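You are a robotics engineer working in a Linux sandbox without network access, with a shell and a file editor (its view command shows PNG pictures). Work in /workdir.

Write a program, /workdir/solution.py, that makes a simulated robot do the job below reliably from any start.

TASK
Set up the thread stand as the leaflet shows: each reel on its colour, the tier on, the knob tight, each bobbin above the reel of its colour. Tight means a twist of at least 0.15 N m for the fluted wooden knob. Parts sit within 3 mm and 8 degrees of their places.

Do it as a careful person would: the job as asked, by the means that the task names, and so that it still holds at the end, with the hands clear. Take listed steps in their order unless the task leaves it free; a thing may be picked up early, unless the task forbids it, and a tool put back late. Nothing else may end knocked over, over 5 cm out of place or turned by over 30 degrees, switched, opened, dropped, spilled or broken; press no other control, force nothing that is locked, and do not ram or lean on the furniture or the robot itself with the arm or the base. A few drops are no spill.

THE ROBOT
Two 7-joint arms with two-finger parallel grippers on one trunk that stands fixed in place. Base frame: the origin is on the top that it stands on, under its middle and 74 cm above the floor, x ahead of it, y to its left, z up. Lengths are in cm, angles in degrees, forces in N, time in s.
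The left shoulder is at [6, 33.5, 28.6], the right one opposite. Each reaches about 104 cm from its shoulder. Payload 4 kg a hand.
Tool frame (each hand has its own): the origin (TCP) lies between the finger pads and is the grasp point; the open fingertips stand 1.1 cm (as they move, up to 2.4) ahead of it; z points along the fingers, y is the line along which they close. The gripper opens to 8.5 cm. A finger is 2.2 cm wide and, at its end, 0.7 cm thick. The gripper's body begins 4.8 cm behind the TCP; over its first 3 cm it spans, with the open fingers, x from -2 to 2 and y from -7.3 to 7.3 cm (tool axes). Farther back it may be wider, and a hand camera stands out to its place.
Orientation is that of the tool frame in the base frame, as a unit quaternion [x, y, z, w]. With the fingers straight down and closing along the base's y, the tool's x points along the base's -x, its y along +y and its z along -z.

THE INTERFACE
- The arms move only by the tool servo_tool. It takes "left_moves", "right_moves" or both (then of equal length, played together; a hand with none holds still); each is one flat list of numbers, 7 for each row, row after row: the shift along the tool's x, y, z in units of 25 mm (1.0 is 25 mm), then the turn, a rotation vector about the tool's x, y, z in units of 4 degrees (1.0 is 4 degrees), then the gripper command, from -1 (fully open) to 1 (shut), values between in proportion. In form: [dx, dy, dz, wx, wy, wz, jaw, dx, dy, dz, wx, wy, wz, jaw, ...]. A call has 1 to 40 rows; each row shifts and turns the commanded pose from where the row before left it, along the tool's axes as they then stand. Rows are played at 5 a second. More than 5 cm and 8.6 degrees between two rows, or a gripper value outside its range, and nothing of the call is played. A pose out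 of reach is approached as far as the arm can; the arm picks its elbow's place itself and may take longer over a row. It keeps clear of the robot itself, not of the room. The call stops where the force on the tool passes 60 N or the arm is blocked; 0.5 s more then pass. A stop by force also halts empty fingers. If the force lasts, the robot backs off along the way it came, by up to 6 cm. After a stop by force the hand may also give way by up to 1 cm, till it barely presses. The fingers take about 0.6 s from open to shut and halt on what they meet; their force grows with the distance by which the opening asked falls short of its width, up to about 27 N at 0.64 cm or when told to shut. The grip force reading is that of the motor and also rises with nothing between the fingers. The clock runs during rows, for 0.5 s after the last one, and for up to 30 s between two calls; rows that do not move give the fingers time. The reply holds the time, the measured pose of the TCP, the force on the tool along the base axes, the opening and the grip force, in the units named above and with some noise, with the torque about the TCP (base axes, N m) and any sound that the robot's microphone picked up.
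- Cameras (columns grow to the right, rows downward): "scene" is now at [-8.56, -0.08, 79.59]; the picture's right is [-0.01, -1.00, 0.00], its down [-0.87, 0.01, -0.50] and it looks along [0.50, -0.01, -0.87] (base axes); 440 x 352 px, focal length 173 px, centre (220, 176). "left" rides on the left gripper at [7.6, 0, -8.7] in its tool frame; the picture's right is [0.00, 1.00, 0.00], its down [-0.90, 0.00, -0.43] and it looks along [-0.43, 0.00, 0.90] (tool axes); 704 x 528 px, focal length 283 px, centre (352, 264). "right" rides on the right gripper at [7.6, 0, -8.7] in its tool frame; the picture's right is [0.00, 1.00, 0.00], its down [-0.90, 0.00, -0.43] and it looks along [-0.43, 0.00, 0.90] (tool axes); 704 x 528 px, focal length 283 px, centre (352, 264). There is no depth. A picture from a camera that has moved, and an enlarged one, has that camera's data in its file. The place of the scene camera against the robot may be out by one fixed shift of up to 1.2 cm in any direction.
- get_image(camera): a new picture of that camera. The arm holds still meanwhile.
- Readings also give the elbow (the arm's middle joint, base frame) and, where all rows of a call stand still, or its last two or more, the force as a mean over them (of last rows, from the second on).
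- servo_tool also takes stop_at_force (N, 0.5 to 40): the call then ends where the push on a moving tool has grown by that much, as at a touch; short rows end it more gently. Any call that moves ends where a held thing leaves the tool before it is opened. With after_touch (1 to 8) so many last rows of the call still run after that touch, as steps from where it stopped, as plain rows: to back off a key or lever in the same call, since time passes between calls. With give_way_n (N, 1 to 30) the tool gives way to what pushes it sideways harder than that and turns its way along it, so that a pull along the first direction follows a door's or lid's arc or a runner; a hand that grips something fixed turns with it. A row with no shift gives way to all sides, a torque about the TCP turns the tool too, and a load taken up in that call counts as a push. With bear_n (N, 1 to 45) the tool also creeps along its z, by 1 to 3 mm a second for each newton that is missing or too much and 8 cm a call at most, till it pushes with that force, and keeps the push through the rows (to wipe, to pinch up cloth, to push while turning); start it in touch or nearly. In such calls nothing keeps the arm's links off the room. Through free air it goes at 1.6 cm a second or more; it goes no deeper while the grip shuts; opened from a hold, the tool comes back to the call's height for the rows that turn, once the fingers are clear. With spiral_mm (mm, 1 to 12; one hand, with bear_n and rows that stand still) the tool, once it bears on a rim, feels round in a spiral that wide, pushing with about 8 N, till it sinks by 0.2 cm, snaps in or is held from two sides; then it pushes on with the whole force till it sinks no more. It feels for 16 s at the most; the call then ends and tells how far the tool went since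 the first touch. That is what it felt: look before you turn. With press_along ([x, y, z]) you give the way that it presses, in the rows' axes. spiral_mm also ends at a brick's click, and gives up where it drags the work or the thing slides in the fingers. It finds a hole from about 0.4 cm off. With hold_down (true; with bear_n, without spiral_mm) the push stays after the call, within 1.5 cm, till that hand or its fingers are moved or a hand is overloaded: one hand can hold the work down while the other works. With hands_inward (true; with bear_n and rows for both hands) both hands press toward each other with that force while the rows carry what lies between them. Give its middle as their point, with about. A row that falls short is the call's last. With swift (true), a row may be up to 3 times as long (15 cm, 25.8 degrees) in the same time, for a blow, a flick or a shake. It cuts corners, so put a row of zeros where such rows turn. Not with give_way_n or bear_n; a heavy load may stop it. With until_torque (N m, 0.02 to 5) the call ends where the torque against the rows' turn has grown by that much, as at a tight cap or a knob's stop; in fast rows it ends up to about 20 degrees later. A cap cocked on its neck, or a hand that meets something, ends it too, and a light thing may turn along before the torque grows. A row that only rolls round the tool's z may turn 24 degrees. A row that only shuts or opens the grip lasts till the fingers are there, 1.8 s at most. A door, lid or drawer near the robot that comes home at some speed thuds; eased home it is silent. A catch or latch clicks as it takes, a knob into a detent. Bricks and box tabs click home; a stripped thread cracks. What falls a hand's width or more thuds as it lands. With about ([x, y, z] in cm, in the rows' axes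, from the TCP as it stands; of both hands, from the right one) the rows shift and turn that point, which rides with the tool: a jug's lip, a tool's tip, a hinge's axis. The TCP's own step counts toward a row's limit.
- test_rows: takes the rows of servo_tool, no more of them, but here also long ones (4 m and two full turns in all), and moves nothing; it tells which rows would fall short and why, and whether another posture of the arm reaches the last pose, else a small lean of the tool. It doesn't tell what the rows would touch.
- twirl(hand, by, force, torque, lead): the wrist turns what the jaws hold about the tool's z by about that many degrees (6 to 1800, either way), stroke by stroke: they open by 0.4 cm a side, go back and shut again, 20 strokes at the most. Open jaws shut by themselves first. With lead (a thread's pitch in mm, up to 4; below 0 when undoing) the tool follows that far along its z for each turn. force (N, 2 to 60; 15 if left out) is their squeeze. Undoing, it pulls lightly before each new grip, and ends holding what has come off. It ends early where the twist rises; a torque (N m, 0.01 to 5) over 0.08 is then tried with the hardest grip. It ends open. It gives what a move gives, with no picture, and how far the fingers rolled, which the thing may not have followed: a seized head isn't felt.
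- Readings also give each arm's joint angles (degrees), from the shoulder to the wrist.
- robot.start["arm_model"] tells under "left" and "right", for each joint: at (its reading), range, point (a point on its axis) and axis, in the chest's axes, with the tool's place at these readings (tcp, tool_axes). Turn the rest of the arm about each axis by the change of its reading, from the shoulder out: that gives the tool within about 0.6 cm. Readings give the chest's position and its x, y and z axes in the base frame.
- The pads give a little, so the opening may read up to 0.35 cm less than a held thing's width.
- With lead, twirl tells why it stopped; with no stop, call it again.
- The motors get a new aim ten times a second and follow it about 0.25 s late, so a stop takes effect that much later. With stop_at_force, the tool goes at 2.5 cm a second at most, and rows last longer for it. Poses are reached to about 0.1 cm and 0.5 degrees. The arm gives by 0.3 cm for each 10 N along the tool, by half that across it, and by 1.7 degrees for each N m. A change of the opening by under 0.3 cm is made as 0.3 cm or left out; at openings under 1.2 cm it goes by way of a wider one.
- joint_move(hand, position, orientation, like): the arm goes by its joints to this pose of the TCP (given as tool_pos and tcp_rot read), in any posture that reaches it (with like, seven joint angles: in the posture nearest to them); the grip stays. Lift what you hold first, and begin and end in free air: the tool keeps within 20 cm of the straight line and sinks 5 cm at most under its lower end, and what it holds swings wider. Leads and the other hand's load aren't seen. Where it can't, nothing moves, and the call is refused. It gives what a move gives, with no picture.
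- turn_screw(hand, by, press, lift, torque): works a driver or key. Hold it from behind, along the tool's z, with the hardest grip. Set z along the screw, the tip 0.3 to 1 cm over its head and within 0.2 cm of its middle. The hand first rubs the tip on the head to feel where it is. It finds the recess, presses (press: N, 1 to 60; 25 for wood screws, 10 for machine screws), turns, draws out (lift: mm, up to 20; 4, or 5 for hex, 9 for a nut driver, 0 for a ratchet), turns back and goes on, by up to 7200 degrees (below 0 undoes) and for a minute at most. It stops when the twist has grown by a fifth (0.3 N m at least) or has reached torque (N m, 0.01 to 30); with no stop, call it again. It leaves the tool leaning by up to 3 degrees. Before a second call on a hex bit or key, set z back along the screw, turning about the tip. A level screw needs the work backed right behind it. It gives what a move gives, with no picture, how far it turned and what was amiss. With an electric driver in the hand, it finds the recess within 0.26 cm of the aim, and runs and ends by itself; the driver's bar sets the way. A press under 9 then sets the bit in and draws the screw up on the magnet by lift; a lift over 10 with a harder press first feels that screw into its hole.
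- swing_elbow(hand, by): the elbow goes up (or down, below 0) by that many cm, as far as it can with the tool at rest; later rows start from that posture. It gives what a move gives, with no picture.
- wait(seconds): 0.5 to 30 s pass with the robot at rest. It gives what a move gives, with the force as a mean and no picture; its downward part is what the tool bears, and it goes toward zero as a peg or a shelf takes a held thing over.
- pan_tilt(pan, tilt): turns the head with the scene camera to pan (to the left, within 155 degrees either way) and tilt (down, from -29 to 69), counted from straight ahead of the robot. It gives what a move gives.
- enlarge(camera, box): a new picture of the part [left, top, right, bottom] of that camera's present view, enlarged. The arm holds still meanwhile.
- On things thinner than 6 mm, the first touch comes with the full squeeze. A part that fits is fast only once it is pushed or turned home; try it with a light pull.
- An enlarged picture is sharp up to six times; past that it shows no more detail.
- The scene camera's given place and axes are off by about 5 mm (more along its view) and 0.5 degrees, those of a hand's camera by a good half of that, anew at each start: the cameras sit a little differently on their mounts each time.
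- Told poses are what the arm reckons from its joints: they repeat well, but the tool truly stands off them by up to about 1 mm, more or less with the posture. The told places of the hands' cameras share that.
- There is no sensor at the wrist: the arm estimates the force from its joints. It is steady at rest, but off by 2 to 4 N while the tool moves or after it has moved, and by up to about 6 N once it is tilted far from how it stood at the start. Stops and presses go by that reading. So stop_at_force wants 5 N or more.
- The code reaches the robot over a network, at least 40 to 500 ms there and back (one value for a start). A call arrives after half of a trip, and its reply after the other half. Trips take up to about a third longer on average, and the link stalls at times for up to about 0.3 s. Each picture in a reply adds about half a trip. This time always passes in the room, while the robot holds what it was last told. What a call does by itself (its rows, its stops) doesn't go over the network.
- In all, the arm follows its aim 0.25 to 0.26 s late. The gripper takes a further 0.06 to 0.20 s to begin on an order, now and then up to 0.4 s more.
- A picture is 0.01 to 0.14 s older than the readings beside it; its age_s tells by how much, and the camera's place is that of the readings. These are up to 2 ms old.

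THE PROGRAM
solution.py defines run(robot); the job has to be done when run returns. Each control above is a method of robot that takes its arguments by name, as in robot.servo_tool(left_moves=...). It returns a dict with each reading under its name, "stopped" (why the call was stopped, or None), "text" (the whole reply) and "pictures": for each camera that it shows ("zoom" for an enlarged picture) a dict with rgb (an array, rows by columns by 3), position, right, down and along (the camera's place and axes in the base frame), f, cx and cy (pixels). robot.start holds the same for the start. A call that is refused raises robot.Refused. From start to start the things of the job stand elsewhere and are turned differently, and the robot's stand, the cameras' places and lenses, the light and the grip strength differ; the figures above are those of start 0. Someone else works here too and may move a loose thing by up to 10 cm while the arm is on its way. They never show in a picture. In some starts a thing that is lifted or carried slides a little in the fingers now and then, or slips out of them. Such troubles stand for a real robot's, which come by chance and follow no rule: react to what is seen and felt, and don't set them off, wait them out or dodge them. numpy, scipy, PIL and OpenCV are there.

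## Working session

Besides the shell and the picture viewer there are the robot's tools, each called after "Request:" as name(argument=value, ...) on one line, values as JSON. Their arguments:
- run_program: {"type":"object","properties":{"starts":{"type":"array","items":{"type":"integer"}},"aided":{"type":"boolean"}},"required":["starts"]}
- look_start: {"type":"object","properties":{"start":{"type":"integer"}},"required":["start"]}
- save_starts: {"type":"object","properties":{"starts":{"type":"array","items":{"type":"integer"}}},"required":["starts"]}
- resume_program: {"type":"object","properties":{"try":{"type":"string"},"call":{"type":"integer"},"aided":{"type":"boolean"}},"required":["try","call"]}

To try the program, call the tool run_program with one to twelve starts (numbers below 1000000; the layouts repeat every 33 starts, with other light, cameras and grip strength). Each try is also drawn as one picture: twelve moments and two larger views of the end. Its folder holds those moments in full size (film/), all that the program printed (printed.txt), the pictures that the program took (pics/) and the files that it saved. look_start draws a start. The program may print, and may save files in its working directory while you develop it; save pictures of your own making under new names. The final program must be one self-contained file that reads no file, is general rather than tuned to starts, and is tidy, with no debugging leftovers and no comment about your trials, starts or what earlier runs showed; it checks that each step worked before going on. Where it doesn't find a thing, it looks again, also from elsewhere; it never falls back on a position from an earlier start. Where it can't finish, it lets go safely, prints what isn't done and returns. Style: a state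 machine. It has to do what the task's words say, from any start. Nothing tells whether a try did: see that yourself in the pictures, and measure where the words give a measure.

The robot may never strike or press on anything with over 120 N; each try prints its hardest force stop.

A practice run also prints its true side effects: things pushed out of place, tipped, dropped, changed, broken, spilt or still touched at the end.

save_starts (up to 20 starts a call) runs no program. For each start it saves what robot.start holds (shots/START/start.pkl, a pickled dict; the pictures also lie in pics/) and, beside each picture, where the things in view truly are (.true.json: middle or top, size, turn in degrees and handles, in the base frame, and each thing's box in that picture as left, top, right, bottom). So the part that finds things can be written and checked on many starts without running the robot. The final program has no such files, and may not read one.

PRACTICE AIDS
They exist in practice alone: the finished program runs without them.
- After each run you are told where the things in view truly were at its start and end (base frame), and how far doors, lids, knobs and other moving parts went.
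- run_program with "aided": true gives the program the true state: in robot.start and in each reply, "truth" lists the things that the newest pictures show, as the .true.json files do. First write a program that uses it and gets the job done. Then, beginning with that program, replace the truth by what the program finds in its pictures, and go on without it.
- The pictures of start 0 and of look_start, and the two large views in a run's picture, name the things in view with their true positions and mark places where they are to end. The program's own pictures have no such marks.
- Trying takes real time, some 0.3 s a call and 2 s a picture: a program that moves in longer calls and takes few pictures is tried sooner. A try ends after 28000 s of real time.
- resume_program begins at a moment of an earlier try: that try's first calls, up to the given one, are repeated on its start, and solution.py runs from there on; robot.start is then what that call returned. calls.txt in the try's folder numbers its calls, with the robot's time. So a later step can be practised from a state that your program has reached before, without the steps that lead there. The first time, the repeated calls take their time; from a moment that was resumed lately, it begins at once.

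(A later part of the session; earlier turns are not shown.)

View /workdir/v/a.png

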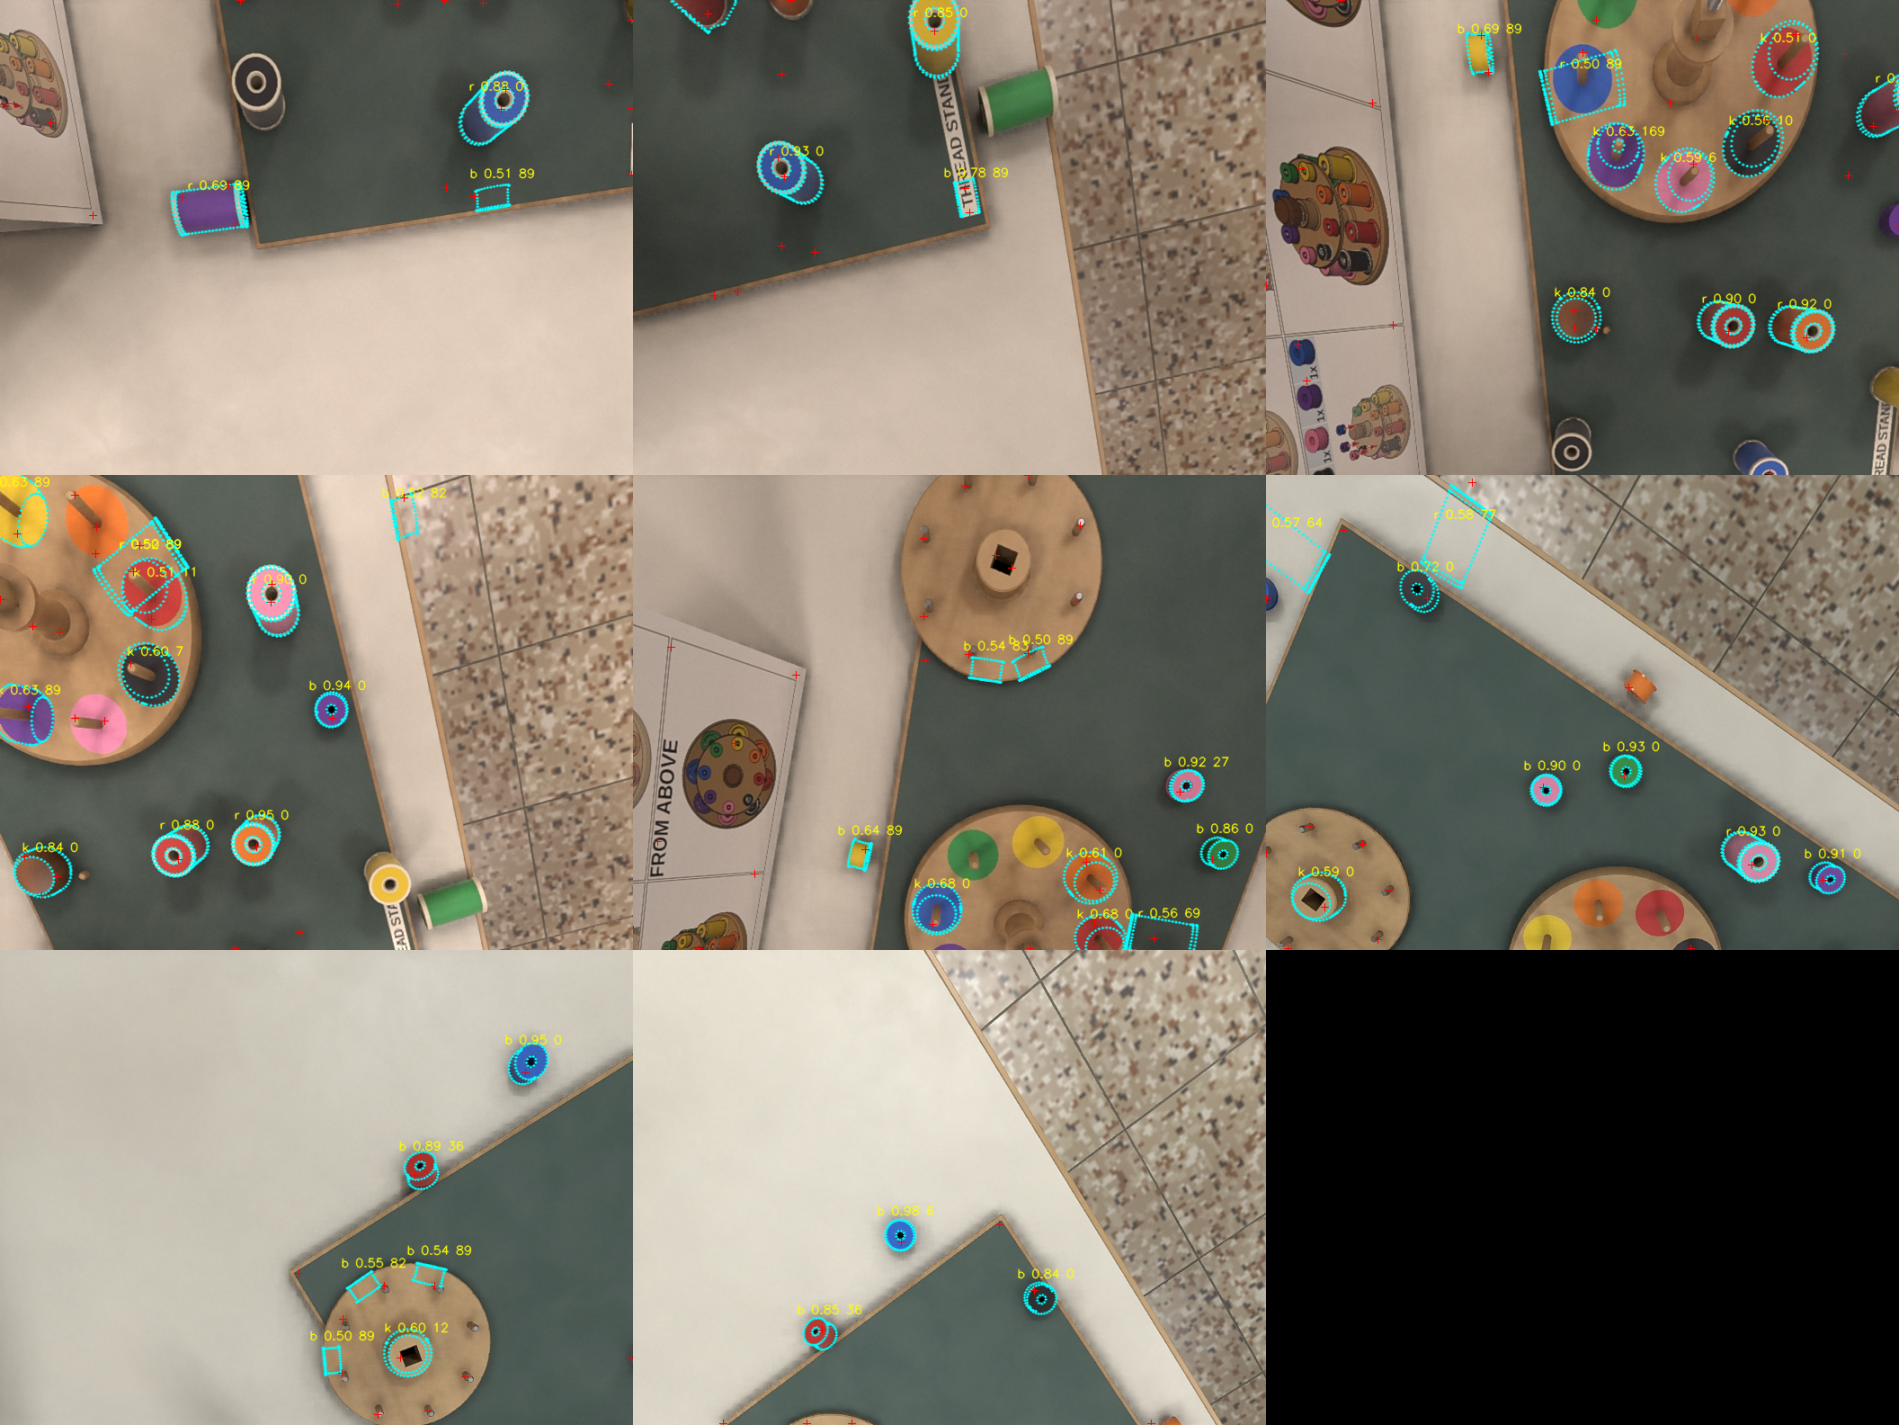

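```bash
cd /workdir && ls -la . src dev && wc -l src/* && cat src/00_head.py src/10_geometry.py src/20_shapes.py
```

```text
.:
total 84
drwxr-xr-x  9 agent agent  4096 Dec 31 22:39 .
drwxr-xr-x 22 root  root   4096 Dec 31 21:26 ..
drwxr-xr-x  2 agent agent  4096 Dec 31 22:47 dev
drwxr-xr-x  2 agent agent  4096 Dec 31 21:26 pics
drwxr-xr-x 33 agent agent  4096 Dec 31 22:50 runs
drwxr-xr-x 35 agent agent  4096 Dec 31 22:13 shots
-rw-r--r--  1 agent agent 45658 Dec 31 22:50 solution.py
drwxr-xr-x  2 agent agent  4096 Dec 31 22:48 src
drwxr-xr-x  3 agent agent  4096 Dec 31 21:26 start0
drwxr-xr-x  2 agent agent  4096 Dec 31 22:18 v

dev:
total 40
drwxr-xr-x 2 agent agent 4096 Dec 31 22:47 .
drwxr-xr-x 9 agent agent 4096 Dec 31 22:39 ..
-rw-r--r-- 1 agent agent 1668 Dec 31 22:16 base.py
-rw-r--r-- 1 agent agent  228 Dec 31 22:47 build.py
-rw-r--r-- 1 agent agent 3584 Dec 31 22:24 collect1.py
-rw-r--r-- 1 agent agent 3938 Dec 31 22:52 lib.py
-rw-r--r-- 1 agent agent  767 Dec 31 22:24 mats.json
-rw-r--r-- 1 agent agent 3229 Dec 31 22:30 measure.py
-rw-r--r-- 1 agent agent  436 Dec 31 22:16 mont.py
-rw-r--r-- 1 agent agent  748 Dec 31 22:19 tools.py

src:
total 76
drwxr-xr-x 2 agent agent  4096 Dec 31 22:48 .
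drwxr-xr-x 9 agent agent  4096 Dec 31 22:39 ..
-rw-r--r-- 1 agent agent   373 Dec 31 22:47 00_head.py
-rw-r--r-- 1 agent agent  2672 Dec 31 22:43 10_geometry.py
-rw-r--r-- 1 agent agent  7974 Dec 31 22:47 20_shapes.py
-rw-r--r-- 1 agent agent 10322 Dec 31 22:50 30_vision.py
-rw-r--r-- 1 agent agent  3650 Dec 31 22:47 40_body.py
-rw-r--r-- 1 agent agent  5079 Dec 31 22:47 45_scene.py
-rw-r--r-- 1 agent agent  8260 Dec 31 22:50 50_arm.py
-rw-r--r-- 1 agent agent  7045 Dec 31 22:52 55_finding.py
-rw-r--r-- 1 agent agent  4679 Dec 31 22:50 70_job.py
   13 src/00_head.py
   96 src/10_geometry.py
  187 src/20_shapes.py
  204 src/30_vision.py
   69 src/40_body.py
  113 src/45_scene.py
  176 src/50_arm.py
  147 src/55_finding.py
   95 src/70_job.py
 1100 total
"""Sets up the thread stand: reels, tier, knob and bobbins, in the leaflet's order.

Lengths are in cm, angles in degrees, places in the robot's base frame.
"""
import copy
import functools
import itertools
from dataclasses import dataclass, field

import cv2
import numpy as np
from scipy.optimize import linear_sum_assignment
from scipy.spatial.transform import Rotation
# ------------------------------------------------------------------ geometry

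UP = np.array([0., 0., 1.])


def unit(v):
    return v / (np.linalg.norm(v, axis=-1, keepdims=True) + 1e-12)


def wrap(angle, period=360.):
    return (angle + period / 2) % period - period / 2


def bearing(v):
    return float(np.degrees(np.arctan2(v[1], v[0])))


def between(a, b):
    """The angle between two directions."""
    return float(np.degrees(np.arccos(np.clip(unit(a) @ unit(b), -1, 1))))


def towards(azimuth, lean=90.):
    """The direction that leans from straight up to that azimuth."""
    a, t = np.radians([azimuth, lean])
    return np.array([np.cos(a) * np.sin(t), np.sin(a) * np.sin(t), np.cos(t)])


def turn(axis, angle):
    return Rotation.from_rotvec(np.radians(angle) * unit(np.asarray(axis, float))).as_matrix()


def swing(a, b):
    """The shortest turn that takes direction a to direction b."""
    axis = np.cross(a, b)
    return turn(axis if np.linalg.norm(axis) > 1e-6 else [1, 0, 0], between(a, b))


def frame(heading, tilt=0., roll=0.):
    """Tool axes: fingers down and the camera on the heading's side; a tilt lifts the camera."""
    return Rotation.from_euler('ZYX', [heading, -tilt, 180 + roll], degrees=True).as_matrix()


def frame_angles(R):
    heading, pitch, roll = Rotation.from_matrix(R).as_euler('ZYX', degrees=True)
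    return np.array([heading, -pitch, wrap(roll - 180)])


def grid(xs, ys=(0.,), zs=(0.,)):
    return np.array(np.meshgrid(xs, ys, zs, indexing='ij'), float).reshape(3, -1).T


def span(reach, step):
    count = int(np.ceil(reach / step))
    return np.arange(-count, count + 1) * step


class Pose:
    def __init__(self, p=(0, 0, 0), R=np.eye(3)):
        self.p = np.array(p, float)
        self.R = R

    def __matmul__(self, other):
        return Pose(self.apply(other.p), self.R @ other.R)

    def apply(self, points):
        return np.asarray(points, float) @ self.R.T + self.p

    def local(self, points):
        return (np.asarray(points, float) - self.p) @ self.R

    def inverse(self):
        return Pose(-self.p @ self.R, self.R.T)

    def shifted(self, shift):
        return Pose(self.p + shift, self.R)

    def turned(self, R):
        return Pose(self.p, R @ self.R)

    def gap(self, other):
        """Distance and angle to another pose."""
        angle = Rotation.from_matrix(self.R.T @ other.R).magnitude()
        return np.linalg.norm(other.p - self.p), np.degrees(angle)

    @property
    def axis(self):
        return self.R[:, 2]

    @property
    def yaw(self):
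        return bearing(self.R[:, 0])

    @property
    def lean(self):
        return between(self.axis, UP)
# -------------------------------------------------------------------- shapes

PROBE_STEPS = np.array([.06, .15, .3, .5, .8, 1.2, 1.7, 2.3, 3., 3.8, 4.7, 5.7, 6.8, 8., 9.5, 11.])


class Shape:
    """A rigid thing: the edges that show in a picture and the turned solids that hide them."""

    def __init__(self, name, radius=0., bottom=0., top=0., spacing=.25):
        self.name, self.radius, self.bottom, self.top = name, radius, bottom, top
        self.spacing = spacing
        self.points, self.tangents, self.smooth = np.zeros((0, 3)), np.zeros((0, 3)), np.zeros(0, bool)
        self.flanks, self.solids = [], []
        self.skin = np.zeros((0, 3))

    def add(self, points, tangents, smooth=False):
        """A smooth edge shows only where it is part of the outline."""
        self.points = np.vstack([self.points, points])
        self.tangents = np.vstack([self.tangents, tangents])
        self.smooth = np.append(self.smooth, np.full(len(points), smooth))

    def ring(self, r, z, at=(0, 0), smooth=False):
        out = circle(1., 0., int(np.clip(2 * np.pi * r / self.spacing, 6, 96)))
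        self.add(out * r + [at[0], at[1], z], np.cross(UP, out), smooth)

    def line(self, a, b, spacing=None):
        a, b = np.array(a, float), np.array(b, float)
        count = int(np.ceil(np.linalg.norm(b - a) / (spacing or self.spacing)))
        share = (np.arange(count)[:, None] + .5) / count
        self.add(a + share * (b - a), np.tile(unit(b - a), (count, 1)))

    def loop(self, corners, spacing=None):
        for a, b in zip(corners, np.roll(corners, 1, axis=0)):
            self.line(a, b, spacing)

    def flank(self, r0, z0, r1, z1, at=(0, 0)):
        """A cone or cylinder, which shows by its two outlines."""
        count = int(np.ceil(np.hypot(r1 - r0, z1 - z0) / self.spacing))
        for share in (np.arange(count) + .5) / count:
            self.flanks.append((at[0], at[1], z0 + share * (z1 - z0), r0 + share * (r1 - r0),
                                (r1 - r0) / (z1 - z0)))

    def solid(self, profile, at=(0, 0)):
        self.solids.append((np.array(at[:2], float), np.array(profile, float)))

    def with_solids(self, solids):
        """The same edges, with further solids in front of them."""
        other = copy.copy(self)
        other.solids = self.solids + solids
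        return other

    def visible(self, points, eye):
        steps = PROBE_STEPS[PROBE_STEPS < 3 * self.radius]
        probes = points[:, None] + steps[:, None] * unit(eye - points)[:, None]
        hidden = np.zeros(len(points), bool)
        for at, profile in self.solids:
            r = np.interp(probes[..., 2], profile[:, 1], profile[:, 0], left=0, right=0)
            hidden |= (np.hypot(probes[..., 0] - at[0], probes[..., 1] - at[1]) < r - .015).any(1)
        return ~hidden

    def edges(self, eye):
        """Points and tangents of the edges seen from eye, all in the shape's own frame."""
        marked = ~self.smooth
        marked[self.smooth] = self.visible(self.points[self.smooth], 2 * self.points[self.smooth] - eye)
        points, tangents = [self.points[marked]], [self.tangents[marked]]
        if self.flanks:
            x, y, z, r, slope = np.array(self.flanks).T
            cosine = (r + slope * (eye[2] - z)) / (np.hypot(eye[0] - x, eye[1] - y) + 1e-9)
            for side in (-1, 1):
                a = np.arctan2(eye[1] - y, eye[0] - x) + side * np.arccos(np.clip(cosine, -1, 1))
                c, s, shown = np.cos(a), np.sin(a), abs(cosine) < .9
                points.append(np.stack([x + r * c, y + r * s, z], 1)[shown])
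                tangents.append(np.stack([slope * c, slope * s, np.ones(len(c))], 1)[shown])
        points, tangents = np.vstack(points), np.vstack(tangents)
        shown = self.visible(points, eye)
        return points[shown], tangents[shown]

    def drop(self, axis):
        """How far the lowest point lies under the origin when the shape's axis points that way."""
        r, z = self.solids[0][1].T
        return float(np.max(r * np.hypot(axis[0], axis[1]) - z * axis[2]))


def circle(r, z, count):
    a = np.arange(count) * 2 * np.pi / count
    return np.stack([r * np.cos(a), r * np.sin(a), np.full(count, z)], 1)


def square(half_x, half_y, z):
    return np.array([[half_x, half_y, z], [-half_x, half_y, z], [-half_x, -half_y, z], [half_x, -half_y, z]])


def make_reel():
    shape = Shape('reel', 1.35, -2.2, 2.2)
    shape.solid([(1.34, -2.2), (1.34, -1.95), (1.29, -1.94), (1.29, 1.94), (1.34, 1.95), (1.34, 2.2)])
    shape.flank(1.3, -1.9, 1.3, 1.9)
    for end in (-1, 1):
        for r, z in (1.345, 2.2), (1.19, 2.2), (.52, 2.2), (1.32, 1.94):
            shape.ring(r, end * z)
    shape.skin = np.vstack([circle(.85, z, 16) for z in (-2.21, 2.21)] + [circle(1.3, z, 12) for z in (-1, 0, 1)])
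    return shape


def make_bobbin():
    shape = Shape('bobbin', 1.025, -.58, .58, .2)
    shape.solid([(1.02, -.58), (1.02, -.48), (.94, -.47), (.94, .47), (1.02, .48), (1.02, .58)])
    shape.flank(.94, -.45, .94, .45)
    for end in (-1, 1):
        shape.ring(1.025, end * .58)
        shape.ring(.3, end * .58)
    shape.skin = np.vstack([circle(.7, z, 16) for z in (-.59, .59)] + [circle(.95, z, 16) for z in (-.2, .2)])
    return shape


def make_knob():
    shape = Shape('knob', 1.66, -1.4, 1.4)
    profile = [(1.2, -1.4), (1.2, -1.), (1.64, -.44), (1.64, .86), (1.3, 1.4)]
    shape.solid(profile)
    for a, b in zip(profile, profile[1:]):
        shape.flank(*a, *b)
    for r, z in (1.195, -1.4), (.33, -1.4), (1.3, 1.4):
        shape.ring(r, z)
    for r, z in profile[2:4]:
        shape.ring(r - .01, z, smooth=True)
    shape.skin = np.vstack([circle(.8, z, 12) for z in (-1.41, 1.41)] + [circle(1.65, z, 16) for z in (-.1, .5)])
    return shape


BASE_TOP, PEG_TOP, SHOULDER, SPIGOT_TOP, STUD_TOP = 1.6, 5., 7.5, 9.63, 11.3
TIER_DISC, PIN_TOP, HUB_TOP, HUB_RADIUS = .8, 2., 2.5, 1.6
PEGS, PINS = circle(6., 0., 8), circle(4.9, 0., 8)


def make_base():
    shape = Shape('base', 8.3, 0., STUD_TOP, .4)
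    shape.solid([(8.3, 0), (8.3, 1.17), (8., BASE_TOP), (1.2, BASE_TOP + .01), (1.2, 6.5), (1.5, SHOULDER),
                 (.6, SHOULDER + .01), (.6, SPIGOT_TOP), (.28, SPIGOT_TOP + .01), (.28, STUD_TOP - .1)])
    shape.ring(8.3, 1.17)
    shape.ring(1.5, SHOULDER)
    shape.flank(.3, SPIGOT_TOP + .2, .3, STUD_TOP - .2)
    for peg in PEGS:
        shape.ring(1.785, BASE_TOP + .01, peg)
        shape.flank(.3, BASE_TOP + .3, .3, PEG_TOP - .5, peg)
    return shape


def make_tier():
    shape = Shape('tier', 6.2, 0., HUB_TOP, .3)
    shape.solid([(6.2, 0), (6.2, .58), (6., TIER_DISC), (HUB_RADIUS, TIER_DISC + .01),
                 (HUB_RADIUS, HUB_TOP - .1), (1.5, HUB_TOP)])
    shape.ring(6.2, .58)
    shape.ring(1.5, HUB_TOP)
    shape.loop(square(.62, .62, HUB_TOP), .12)
    for pin in PINS:
        shape.flank(.25, TIER_DISC + .1, .25, PIN_TOP - .15, pin)
        shape.ring(.16, PIN_TOP, pin)
    return shape


MAT_HALF, MAT_TOP = np.array([30.85, 13.4]), 1.1
SHEET_HALF, SHEET_FOOT, SHEET_LENGTH, SHEET_SLOPE = 21., .5, 30., towards(90, 30)


def make_mat():
    shape = Shape('mat')
    shape.loop(square(*(MAT_HALF - .19), MAT_TOP), .8)
    return shape


def on_sheet(x, up):
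    return np.array([x, 0, SHEET_FOOT]) + up * SHEET_SLOPE


def make_leaflet():
    """The sheet leans back along its y; it shows by its outline and its grid of lines."""
    shape = Shape('leaflet', spacing=1.2)
    shape.loop([on_sheet(-SHEET_HALF, 0), on_sheet(SHEET_HALF, 0),
                on_sheet(SHEET_HALF, SHEET_LENGTH), on_sheet(-SHEET_HALF, SHEET_LENGTH)], 2.4)
    for x in np.linspace(-20.15, 20.15, 4):
        shape.line(on_sheet(x, .8), on_sheet(x, 27))
    for up in np.linspace(.8, 27, 4):
        shape.line(on_sheet(-20.15, up), on_sheet(20.15, up))
    return shape


REEL, BOBBIN, KNOB, BASE, TIER = make_reel(), make_bobbin(), make_knob(), make_base(), make_tier()
MAT, LEAFLET = make_mat(), make_leaflet()
```

```bash
cd /workdir && cat src/30_vision.py src/40_body.py src/45_scene.py
```

```text
# -------------------------------------------------------------------- vision

FREE = (0, 1, 2, 3, 4, 5)
LEVEL = (0, 1, 2, 5)
RESTING = (0, 1, 5)


class View:
    """A picture with its camera; mount is the camera's true pose in the frame that was told."""

    def __init__(self, picture, mount=Pose()):
        axes = np.array([picture['right'], picture['down'], picture['along']], float).T
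        self.told = Pose(picture['position'], Rotation.from_matrix(axes).as_matrix())
        self.camera = self.told @ mount
        self.rgb = np.asarray(picture['rgb'], np.float32)
        self.f = float(picture['f'])
        self.centre = np.array([picture['cx'], picture['cy']], float) - .5
        self.size = np.array(self.rgb.shape[1::-1])
        self.blocked = np.zeros(self.rgb.shape[:2], np.uint8)
        self.tone = np.log(self.rgb + 25)
        self.cache = {}

    def project(self, points):
        local = self.camera.local(points)
        return self.centre + self.f * local[..., :2] / np.maximum(local[..., 2:], .1)

    def ray(self, uv):
        xy = (np.asarray(uv, float) - self.centre) / self.f
        return np.concatenate([xy, np.ones_like(xy[..., :1])], -1) @ self.camera.R.T

    def at_height(self, uv, z):
        ray = self.ray(uv)
        return self.camera.p + ray * (z - self.camera.p[2]) / np.minimum(ray[..., 2:], -1e-3)

    def scale(self, point):
        """Pixels per cm at that point."""
        return self.f / max(self.camera.local(point)[2], 1.)

    def behind(self, bodies):
        """The same view without the parts that these convex bodies, given by their corners, cover."""
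        view = copy.copy(self)
        view.blocked, view.cache = self.blocked.copy(), {}
        for corners in bodies:
            corners = corners[self.camera.local(corners)[:, 2] > 1]
            if len(corners) > 2:
                hull = cv2.convexHull(np.clip(self.project(corners), -2e4, 2e4).astype(np.int32))
                cv2.fillConvexPoly(view.blocked, hull, 1)
        return view

    def shows(self, uv):
        inside = ((uv > 2) & (uv < self.size - 3)).all(-1)
        column, row = np.moveaxis(np.clip(np.rint(uv), 0, self.size - 1).astype(int), -1, 0)
        return inside & (self.blocked[row, column] == 0)

    def blurred(self, sigma):
        key = 'blur', round(2 * np.log2(sigma))
        if key not in self.cache:
            self.cache[key] = cv2.GaussianBlur(self.tone, (0, 0), 2 ** (key[1] / 2))
        return self.cache[key]

    def grain(self, cell):
        """Edge directions in cells of about that many pixels, as complex numbers of twice their angle."""
        key = 'grain', max(0, round(2 * np.log2(cell)))
        if key not in self.cache:
            size = np.rint(self.size / 2 ** (key[1] / 2)).astype(int)
            small = cv2.resize(self.tone, tuple(size), interpolation=cv2.INTER_AREA)
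            small = cv2.GaussianBlur(small, (0, 0), .6)
            gx, gy = (cv2.Sobel(small, -1, *order, scale=1 / 8) for order in ((1, 0), (0, 1)))
            xx, yy, xy = (gx * gx).sum(2), (gy * gy).sum(2), (gx * gy).sum(2)
            floor = .03 ** 2 + 2 * np.percentile(xx + yy, 25)
            directions = (xx - yy + 2j * xy) / (xx + yy + floor)
            directions[cv2.resize(self.blocked, tuple(size), interpolation=cv2.INTER_NEAREST) > 0] = 0
            directions[[0, -1]] = directions[:, [0, -1]] = 0
            self.cache[key] = directions.astype(np.complex64), size / self.size
        return self.cache[key]

    def edges_near(self, uv, normals, reach):
        """For each point the offset along its normal to the likeliest edge, and that edge's strength."""
        step = max(.5, reach / 5)
        offsets = np.arange(-8, 9) * step
        tangents = normals[:, ::-1] * [-1, 1]
        image, profile = self.blurred(max(.7, .8 * step)), 0
        for side in (-2, 0, 2):
            at = (uv + side * max(step, 1) * tangents)[:, None] + offsets[:, None] * normals[:, None]
            at = at.astype(np.float32)
            profile = profile + cv2.remap(image, at[..., 0], at[..., 1], cv2.INTER_LINEAR,
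                                          borderMode=cv2.BORDER_REPLICATE) / 3
        slope = np.linalg.norm(profile[:, 2:] - profile[:, :-2], axis=2) * max(1., .8 / step)
        before, middle, after = slope[:, :-2], slope[:, 1:-1], slope[:, 2:]
        strength = middle ** 2 / (middle ** 2 + .07 ** 2) * ((middle >= before) & (middle > after))
        best = (strength * np.sqrt(middle) * np.exp(-(offsets[2:-2] / reach) ** 2)).argmax(1)
        a, b, c, strength = (x[np.arange(len(uv)), best] for x in (before, middle, after, strength))
        return offsets[2:-2][best] + step * np.clip((a - c) / (2 * (a - 2 * b + c) - 1e-9), -.5, .5), strength

    def colours(self, points):
        uv = self.project(points)
        column, row = np.rint(uv[self.shows(uv)]).astype(int).T
        return np.exp(self.blurred(1.)[row, column]) - 25


def trace(view, shape, pose):
    """The shape's visible edge points, their pixels and the edges' normals in the picture."""
    points, tangents = shape.edges(pose.local(view.camera.p))
    points = pose.apply(points)
    uv = view.project(points)
    along = unit(view.project(points + .01 * tangents @ pose.R.T) - uv)
    return points, uv, along[:, ::-1] * [1, -1]


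def match(view, shape, pose, shifts, cell, count=90):
    """For each shift of the pose, how well the picture's edges follow the shape's, from -1 to 1."""
    points, _, normals = trace(view, shape, pose)
    if not len(points):
        return np.zeros(len(shifts))
    picked = np.unique(np.linspace(0, len(points) - 1, count).astype(int))
    directions, shrink = view.grain(cell * view.scale(pose.p))
    wanted = ((normals[picked, 0] - 1j * normals[picked, 1]) ** 2).astype(np.complex64)
    local = view.camera.local(points[picked]).astype(np.float32)
    moved = (shifts @ view.camera.R).astype(np.float32)
    depth = np.maximum(local[:, 2] + moved[:, 2:], .1)
    column, row = (np.clip((local[:, k] + moved[:, k:k + 1]) / depth * np.float32(view.f * shrink[k])
                           + np.float32((view.centre[k] + .5) * shrink[k]),
                           0, directions.shape[1 - k] - 1).astype(np.int32) for k in (0, 1))
    return (directions[row, column] @ wanted).real / len(picked)


def search(views, shape, poses, shifts, cell, count=90):
    """The best shift of each of the poses, as (score, pose), the best first."""
    found = []
    for pose in poses:
        scores = sum(match(view, shape, pose, shifts, cell, count) for view in views) / len(views)
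        found.append((float(scores.max()), pose.shifted(shifts[scores.argmax()])))
    return sorted(found, key=lambda entry: -entry[0])


def sightings(view, shape, pose, reach):
    """Edge points of the shape, with the normals and offsets of the planes in which they are seen."""
    points, uv, normals = trace(view, shape, pose)
    shown = view.shows(uv)
    points, uv, normals = points[shown], uv[shown], normals[shown]
    if not len(points):
        return points, points, np.zeros(0), np.zeros(0)
    reach = max(reach * view.scale(pose.p), 1.5)
    offsets, strength = view.edges_near(uv, normals, reach)
    planes = np.column_stack([normals, -((uv - view.centre) * normals).sum(1) / view.f]) @ view.camera.R.T
    return points, planes, offsets * view.camera.local(points)[:, 2] / view.f, strength


def robust_step(slopes, offsets, strength, reach, stiffness, expected=0.):
    """The step that best explains the offsets, with little heed to stray ones, drawn to the expected step."""
    step = np.zeros(slopes.shape[1])
    for _ in range(4):
        weighted = slopes.T * strength / (1 + ((offsets - slopes @ step) / max(reach / 3, .012)) ** 2)
        step = np.linalg.solve(weighted @ slopes + np.diag(stiffness), weighted @ offsets + stiffness * expected)
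    return step


def stepped(pose, step):
    return Pose(pose.p + step[:3], Rotation.from_rotvec(step[3:]).as_matrix() @ pose.R)


def refine(views, shape, pose, free=FREE, reaches=(.25, .15, .1, .06, .04, .03)):
    """Moves the pose, in its free directions, till the shape's edges lie on those in the pictures."""
    basis = np.eye(6)[:, list(free)]
    for reach in reaches:
        points, planes, offsets, strength = map(np.concatenate, zip(
            *(sightings(view, shape, pose, reach) for view in views)))
        if strength.sum() < 6:
            break
        slopes = np.hstack([planes, np.cross(points - pose.p, planes)]) @ basis
        stiffness = 8 * reach ** 2 * np.array([1, 1, 1, 2, 2, 2]) @ basis
        pose = stepped(pose, basis @ robust_step(slopes, offsets, strength, reach, stiffness))
    return pose


def calibrate(views, base):
    """How a hand's camera sits on its mount, from several of its views of the base at rest."""
    mount, basis = Pose(), np.eye(6)[:, RESTING]
    for reach in .6, .4, .3, .2, .12, .08, .05, .04, .03, .03:
        rows = []
        for view in views:
            camera = view.camera = view.told @ mount
            points, planes, offsets, strength = sightings(view, BASE, base, reach)
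            rows.append((np.hstack([np.hstack([planes, np.cross(points - base.p, planes)]) @ basis,
                                    -planes @ view.told.R, -np.cross(points - camera.p, planes) @ view.told.R]),
                         offsets, strength))
        expected = -np.concatenate([np.zeros(3), mount.p, Rotation.from_matrix(mount.R).as_rotvec()])
        step = robust_step(*map(np.concatenate, zip(*rows)), reach, np.repeat([.1, .5, 1500], 3), expected)
        base, mount = stepped(base, basis @ step[:3]), stepped(mount, step[3:])
    for view in views:
        view.camera = view.told @ mount
    return mount, base


def support(view, shape, pose, cell=.05):
    """How well the edges in sight agree with the pose, from -1 to 1, and how many points are in sight."""
    _, uv, normals = trace(view, shape, pose)
    shown = view.shows(uv)
    if shown.sum() < .3 * len(uv) or shown.sum() < 8:
        return 0., 0
    directions, shrink = view.grain(cell * view.scale(pose.p))
    column, row = ((uv[shown] + .5) * shrink).astype(int).T
    wanted = (normals[shown, 0] - 1j * normals[shown, 1]) ** 2
    return float((directions[row, column] * wanted).real.mean()), int(shown.sum())
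# ---------------------------------------------------------- the robot's body

SHOULDERS = {'left': np.array([6, 33.5, 28.6]), 'right': np.array([6, -33.5, 28.6])}
UPPER_ARM, FOREARM, WRIST_TO_TCP = 42.07, 31.4, 30.95
FULL_OPENING, PAD_HALF_WIDTH = 8.5, 1.1


def tip_length(opening):
    """How far the fingertips stand ahead of the TCP."""
    return 2.42 - .0235 * (opening - 1.2) ** 2


def finger_boxes(opening):
    """Boxes (low corner, high corner) that make up the finger on the tool's +y side."""
    y, tip = opening / 2, tip_length(opening)
    return [((-1.1, y, tip - 3.8), (1.1, y + .68, tip)),
            ((-1.1, y + .68, tip - 3.8), (1.1, y + 1.25, tip - .6)),
            ((-1.35, y, tip - 5.6), (1.35, y + 3.1, tip - 3.8)),
            ((-2., max(y - 1.5, 0), -8.), (2., max(y + 3.1, 6.4), tip - 5.4))]


def finger_bodies(tool, opening):
    """The fingers and the palm as convex bodies, a little larger than they are."""
    boxes = finger_boxes(opening) + [((-3., 0., -8.), (3., 4., -4.8))]
    return [tool.apply(grid(*zip(np.array(low) - .08, np.array(high) + .08)) * [1, side, 1])
            for low, high in boxes for side in (-1, 1)]


def box_surface(low, high, spacing):
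    points = grid(*(np.linspace(a, b, int(np.ceil((b - a) / spacing)) + 1) for a, b in zip(low, high)))
    return points[(np.isclose(points, low) | np.isclose(points, high)).sum(1) > 1]


@functools.lru_cache(maxsize=None)
def hand_spheres(opening):
    """The hand up to the wrist as rows of x, y, z and radius, in the tool frame."""
    finger = np.vstack([box_surface(low, high, spacing)
                        for (low, high), spacing in zip(finger_boxes(opening), (.45, .55, .8, 1.3))])
    housings = np.vstack([box_surface((-5.3, -1.5, -11.5), (-3.2, 1.5, -8), 1.5),
                          box_surface((6.4, -1.3, -11.3), (9.7, 1.3, -8), 1.5),
                          box_surface((3.7, -4.6, -17), (8, 4.6, -13), 2.4),
                          box_surface((-3, -3.7, -9), (3, 3.7, -5), 2.)])
    fingers = np.vstack([finger, finger * [1, -1, 1]])
    barrel = [(0, 0, -b, 4.3 if b < 24 else 5.2) for b in np.arange(10, 32, 2.6)]
    return np.vstack([np.column_stack([fingers, np.where(fingers[:, 2] > -1.6, 0, .2)]),
                      np.column_stack([housings, np.full(len(housings), .4)]), barrel])


def posture(side, tool):
    """The wrist, the raised elbow and the strain, which is 1 at the edge of easy reach."""
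    shoulder, wrist = SHOULDERS[side], tool.p - WRIST_TO_TCP * tool.axis
    length, line = np.linalg.norm(wrist - shoulder), unit(wrist - shoulder)
    across = unit(np.cross(UP, line))
    along = min((UPPER_ARM ** 2 - FOREARM ** 2 + length ** 2) / (2 * length), UPPER_ARM)
    elbow = shoulder + along * line + np.sqrt(UPPER_ARM ** 2 - along ** 2) * np.cross(line, across)
    forearm = unit(wrist - elbow)
    hinge = unit(np.cross(forearm, tool.axis))
    bend, twist, roll = between(forearm, tool.axis), between(across, hinge), between(hinge, -tool.R[:, 1])
    reach = np.linalg.norm((wrist - shoulder)[:2])
    strain = max((length - 50) / 22, (45 - reach) / 23, abs(bend - 62) / 48, twist / 105, roll / 135)
    return wrist, elbow, strain


def arm_spheres(side, wrist, elbow):
    """The arm's links; the elbow may swing to either side, which lowers them."""
    shoulder, share = SHOULDERS[side], np.linspace(0, 1, 8)[:, None]
    elbows = [shoulder + turn(wrist - shoulder, angle) @ (elbow - shoulder) for angle in (-40, 40)]
    points = np.vstack([end + share * (e - end) for e in elbows for end in (wrist, (shoulder + e) / 2)])
    return np.column_stack([points, np.full(len(points), 5.5)])
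# ----------------------------------------------------------------- the scene

COLOURS = ('green', 'yellow', 'orange', 'red', 'black', 'pink', 'purple', 'blue')


@dataclass(eq=False)
class Part:
    shape: Shape
    colour: str = ''
    pose: Pose = None
    fitted: bool = False

    @property
    def name(self):
        return f'{self.colour} {self.shape.name}'.strip()


class Obstacles:
    """Distances to the table, the mat, the leaflet and a set of cylinders, less a margin for each."""

    def __init__(self, floor, mat, leaflet, cylinders):
        self.floor, self.mat, self.leaflet = floor, mat, leaflet
        ends = np.array([(a, b) for a, b, _ in cylinders])
        self.centres, self.axes = ends.mean(1), unit(ends[:, 1] - ends[:, 0])
        self.halves = np.linalg.norm(ends[:, 1] - ends[:, 0], axis=1) / 2
        self.radii = np.array([radius for _, _, radius in cylinders])

    def to_ground(self, points):
        distance = points[:, 2] - self.floor
        if self.mat is not None:
            local = self.mat.local(points)
            over = np.column_stack([abs(local[:, :2]) - MAT_HALF, local[:, 2] - MAT_TOP])
            distance = np.minimum(distance, np.linalg.norm(np.maximum(over, 0), axis=1) + np.minimum(over.max(1), 0))
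        return distance - .1

    def to_things(self, points):
        along = points @ self.axes.T - (self.centres * self.axes).sum(1)
        squared = (points ** 2).sum(1)[:, None] - 2 * points @ self.centres.T + (self.centres ** 2).sum(1)
        out, up = np.sqrt(np.maximum(squared - along ** 2, 0)) - self.radii, abs(along) - self.halves
        distance = np.hypot(np.maximum(out, 0), np.maximum(up, 0)) + np.minimum(np.maximum(out, up), 0)
        distance = distance.min(1) - .12
        if self.leaflet is not None:
            x, y, z = (self.leaflet.local(points) - on_sheet(0, 0)).T
            faces = [abs(x) - SHEET_HALF, z * SHEET_SLOPE[1] - y * SHEET_SLOPE[2], -y,
                     z - SHEET_LENGTH * SHEET_SLOPE[2], y - 22]
            distance = np.minimum(distance, np.max(faces, axis=0) - .3 - .03 * np.clip(z, 0, 26))
        return distance

    def clearance(self, spheres):
        points = spheres[:, :3]
        return float((np.minimum(self.to_ground(points), self.to_things(points)) - spheres[:, 3]).min())


class Scene:
    """What is known of the table top. Below floor, nothing is known to be free."""

    def __init__(self):
        self.floor = 28.
        self.mat = self.leaflet = self.base = self.peg = None
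        self.patches = []
        self.tier, self.knob = Part(TIER), Part(KNOB)
        self.reels = [Part(REEL, colour) for colour in COLOURS]
        self.bobbins = [Part(BOBBIN, colour) for colour in COLOURS]
        self.parts = self.reels + [self.tier, self.knob] + self.bobbins

    def on_mat(self, point, margin=0.):
        return bool((abs(self.mat.local(point)[:2]) < MAT_HALF - margin).all())

    def level(self, point):
        """The height of what a thing would rest on at that point."""
        if self.base is not None and np.linalg.norm((point - self.base.p)[:2]) < BASE.radius:
            return self.base.p[2] + BASE_TOP
        return MAT_TOP if self.on_mat(point) else 0.

    def seat(self, part):
        """Where the part belongs, in the base's frame."""
        if part.shape is TIER:
            return Pose((0, 0, SHOULDER))
        if part.shape is KNOB:
            return Pose((0, 0, SHOULDER + HUB_TOP - KNOB.bottom))
        index = self.patches.index(part.colour)
        if part.shape is REEL:
            return Pose(PEGS[index] + (BASE_TOP - REEL.bottom) * UP)
        return Pose(PINS[index] + (SHOULDER + TIER_DISC - BOBBIN.bottom) * UP)

    def pose_of(self, part):
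        return self.base @ self.seat(part) if part.fitted else part.pose

    def cylinders(self, without=()):
        def stack(pose, *layers, at=np.zeros(3)):
            return [(pose.apply(at + low * UP), pose.apply(at + high * UP), radius) for radius, low, high in layers]

        found = stack(Pose(), (8, 0, 70))
        for shoulder in SHOULDERS.values():
            found += stack(Pose(shoulder * [1, 1, 0]), (7, 0, 20))
        if self.peg is not None:
            found += stack(Pose(self.peg), (.4, 0, 1.1))
        if self.base is not None:
            found += stack(self.base, (BASE.radius, 0, BASE_TOP), (1.8, BASE_TOP, SHOULDER),
                           (.85, SHOULDER, SPIGOT_TOP), (.3, SPIGOT_TOP, STUD_TOP))
            for peg in PEGS:
                found += stack(self.base, (.3, BASE_TOP, PEG_TOP), at=peg)
        for part in self.parts:
            pose, shape = self.pose_of(part), part.shape
            if pose is None or part in without:
                continue
            if shape is TIER:
                found += stack(pose, (TIER.radius, 0, TIER_DISC), (HUB_RADIUS, TIER_DISC, HUB_TOP))
                for pin in PINS:
                    found += stack(pose, (.25, TIER_DISC, PIN_TOP), at=pin)
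            else:
                found += stack(pose, (shape.radius, shape.bottom, shape.top))
        return found
```

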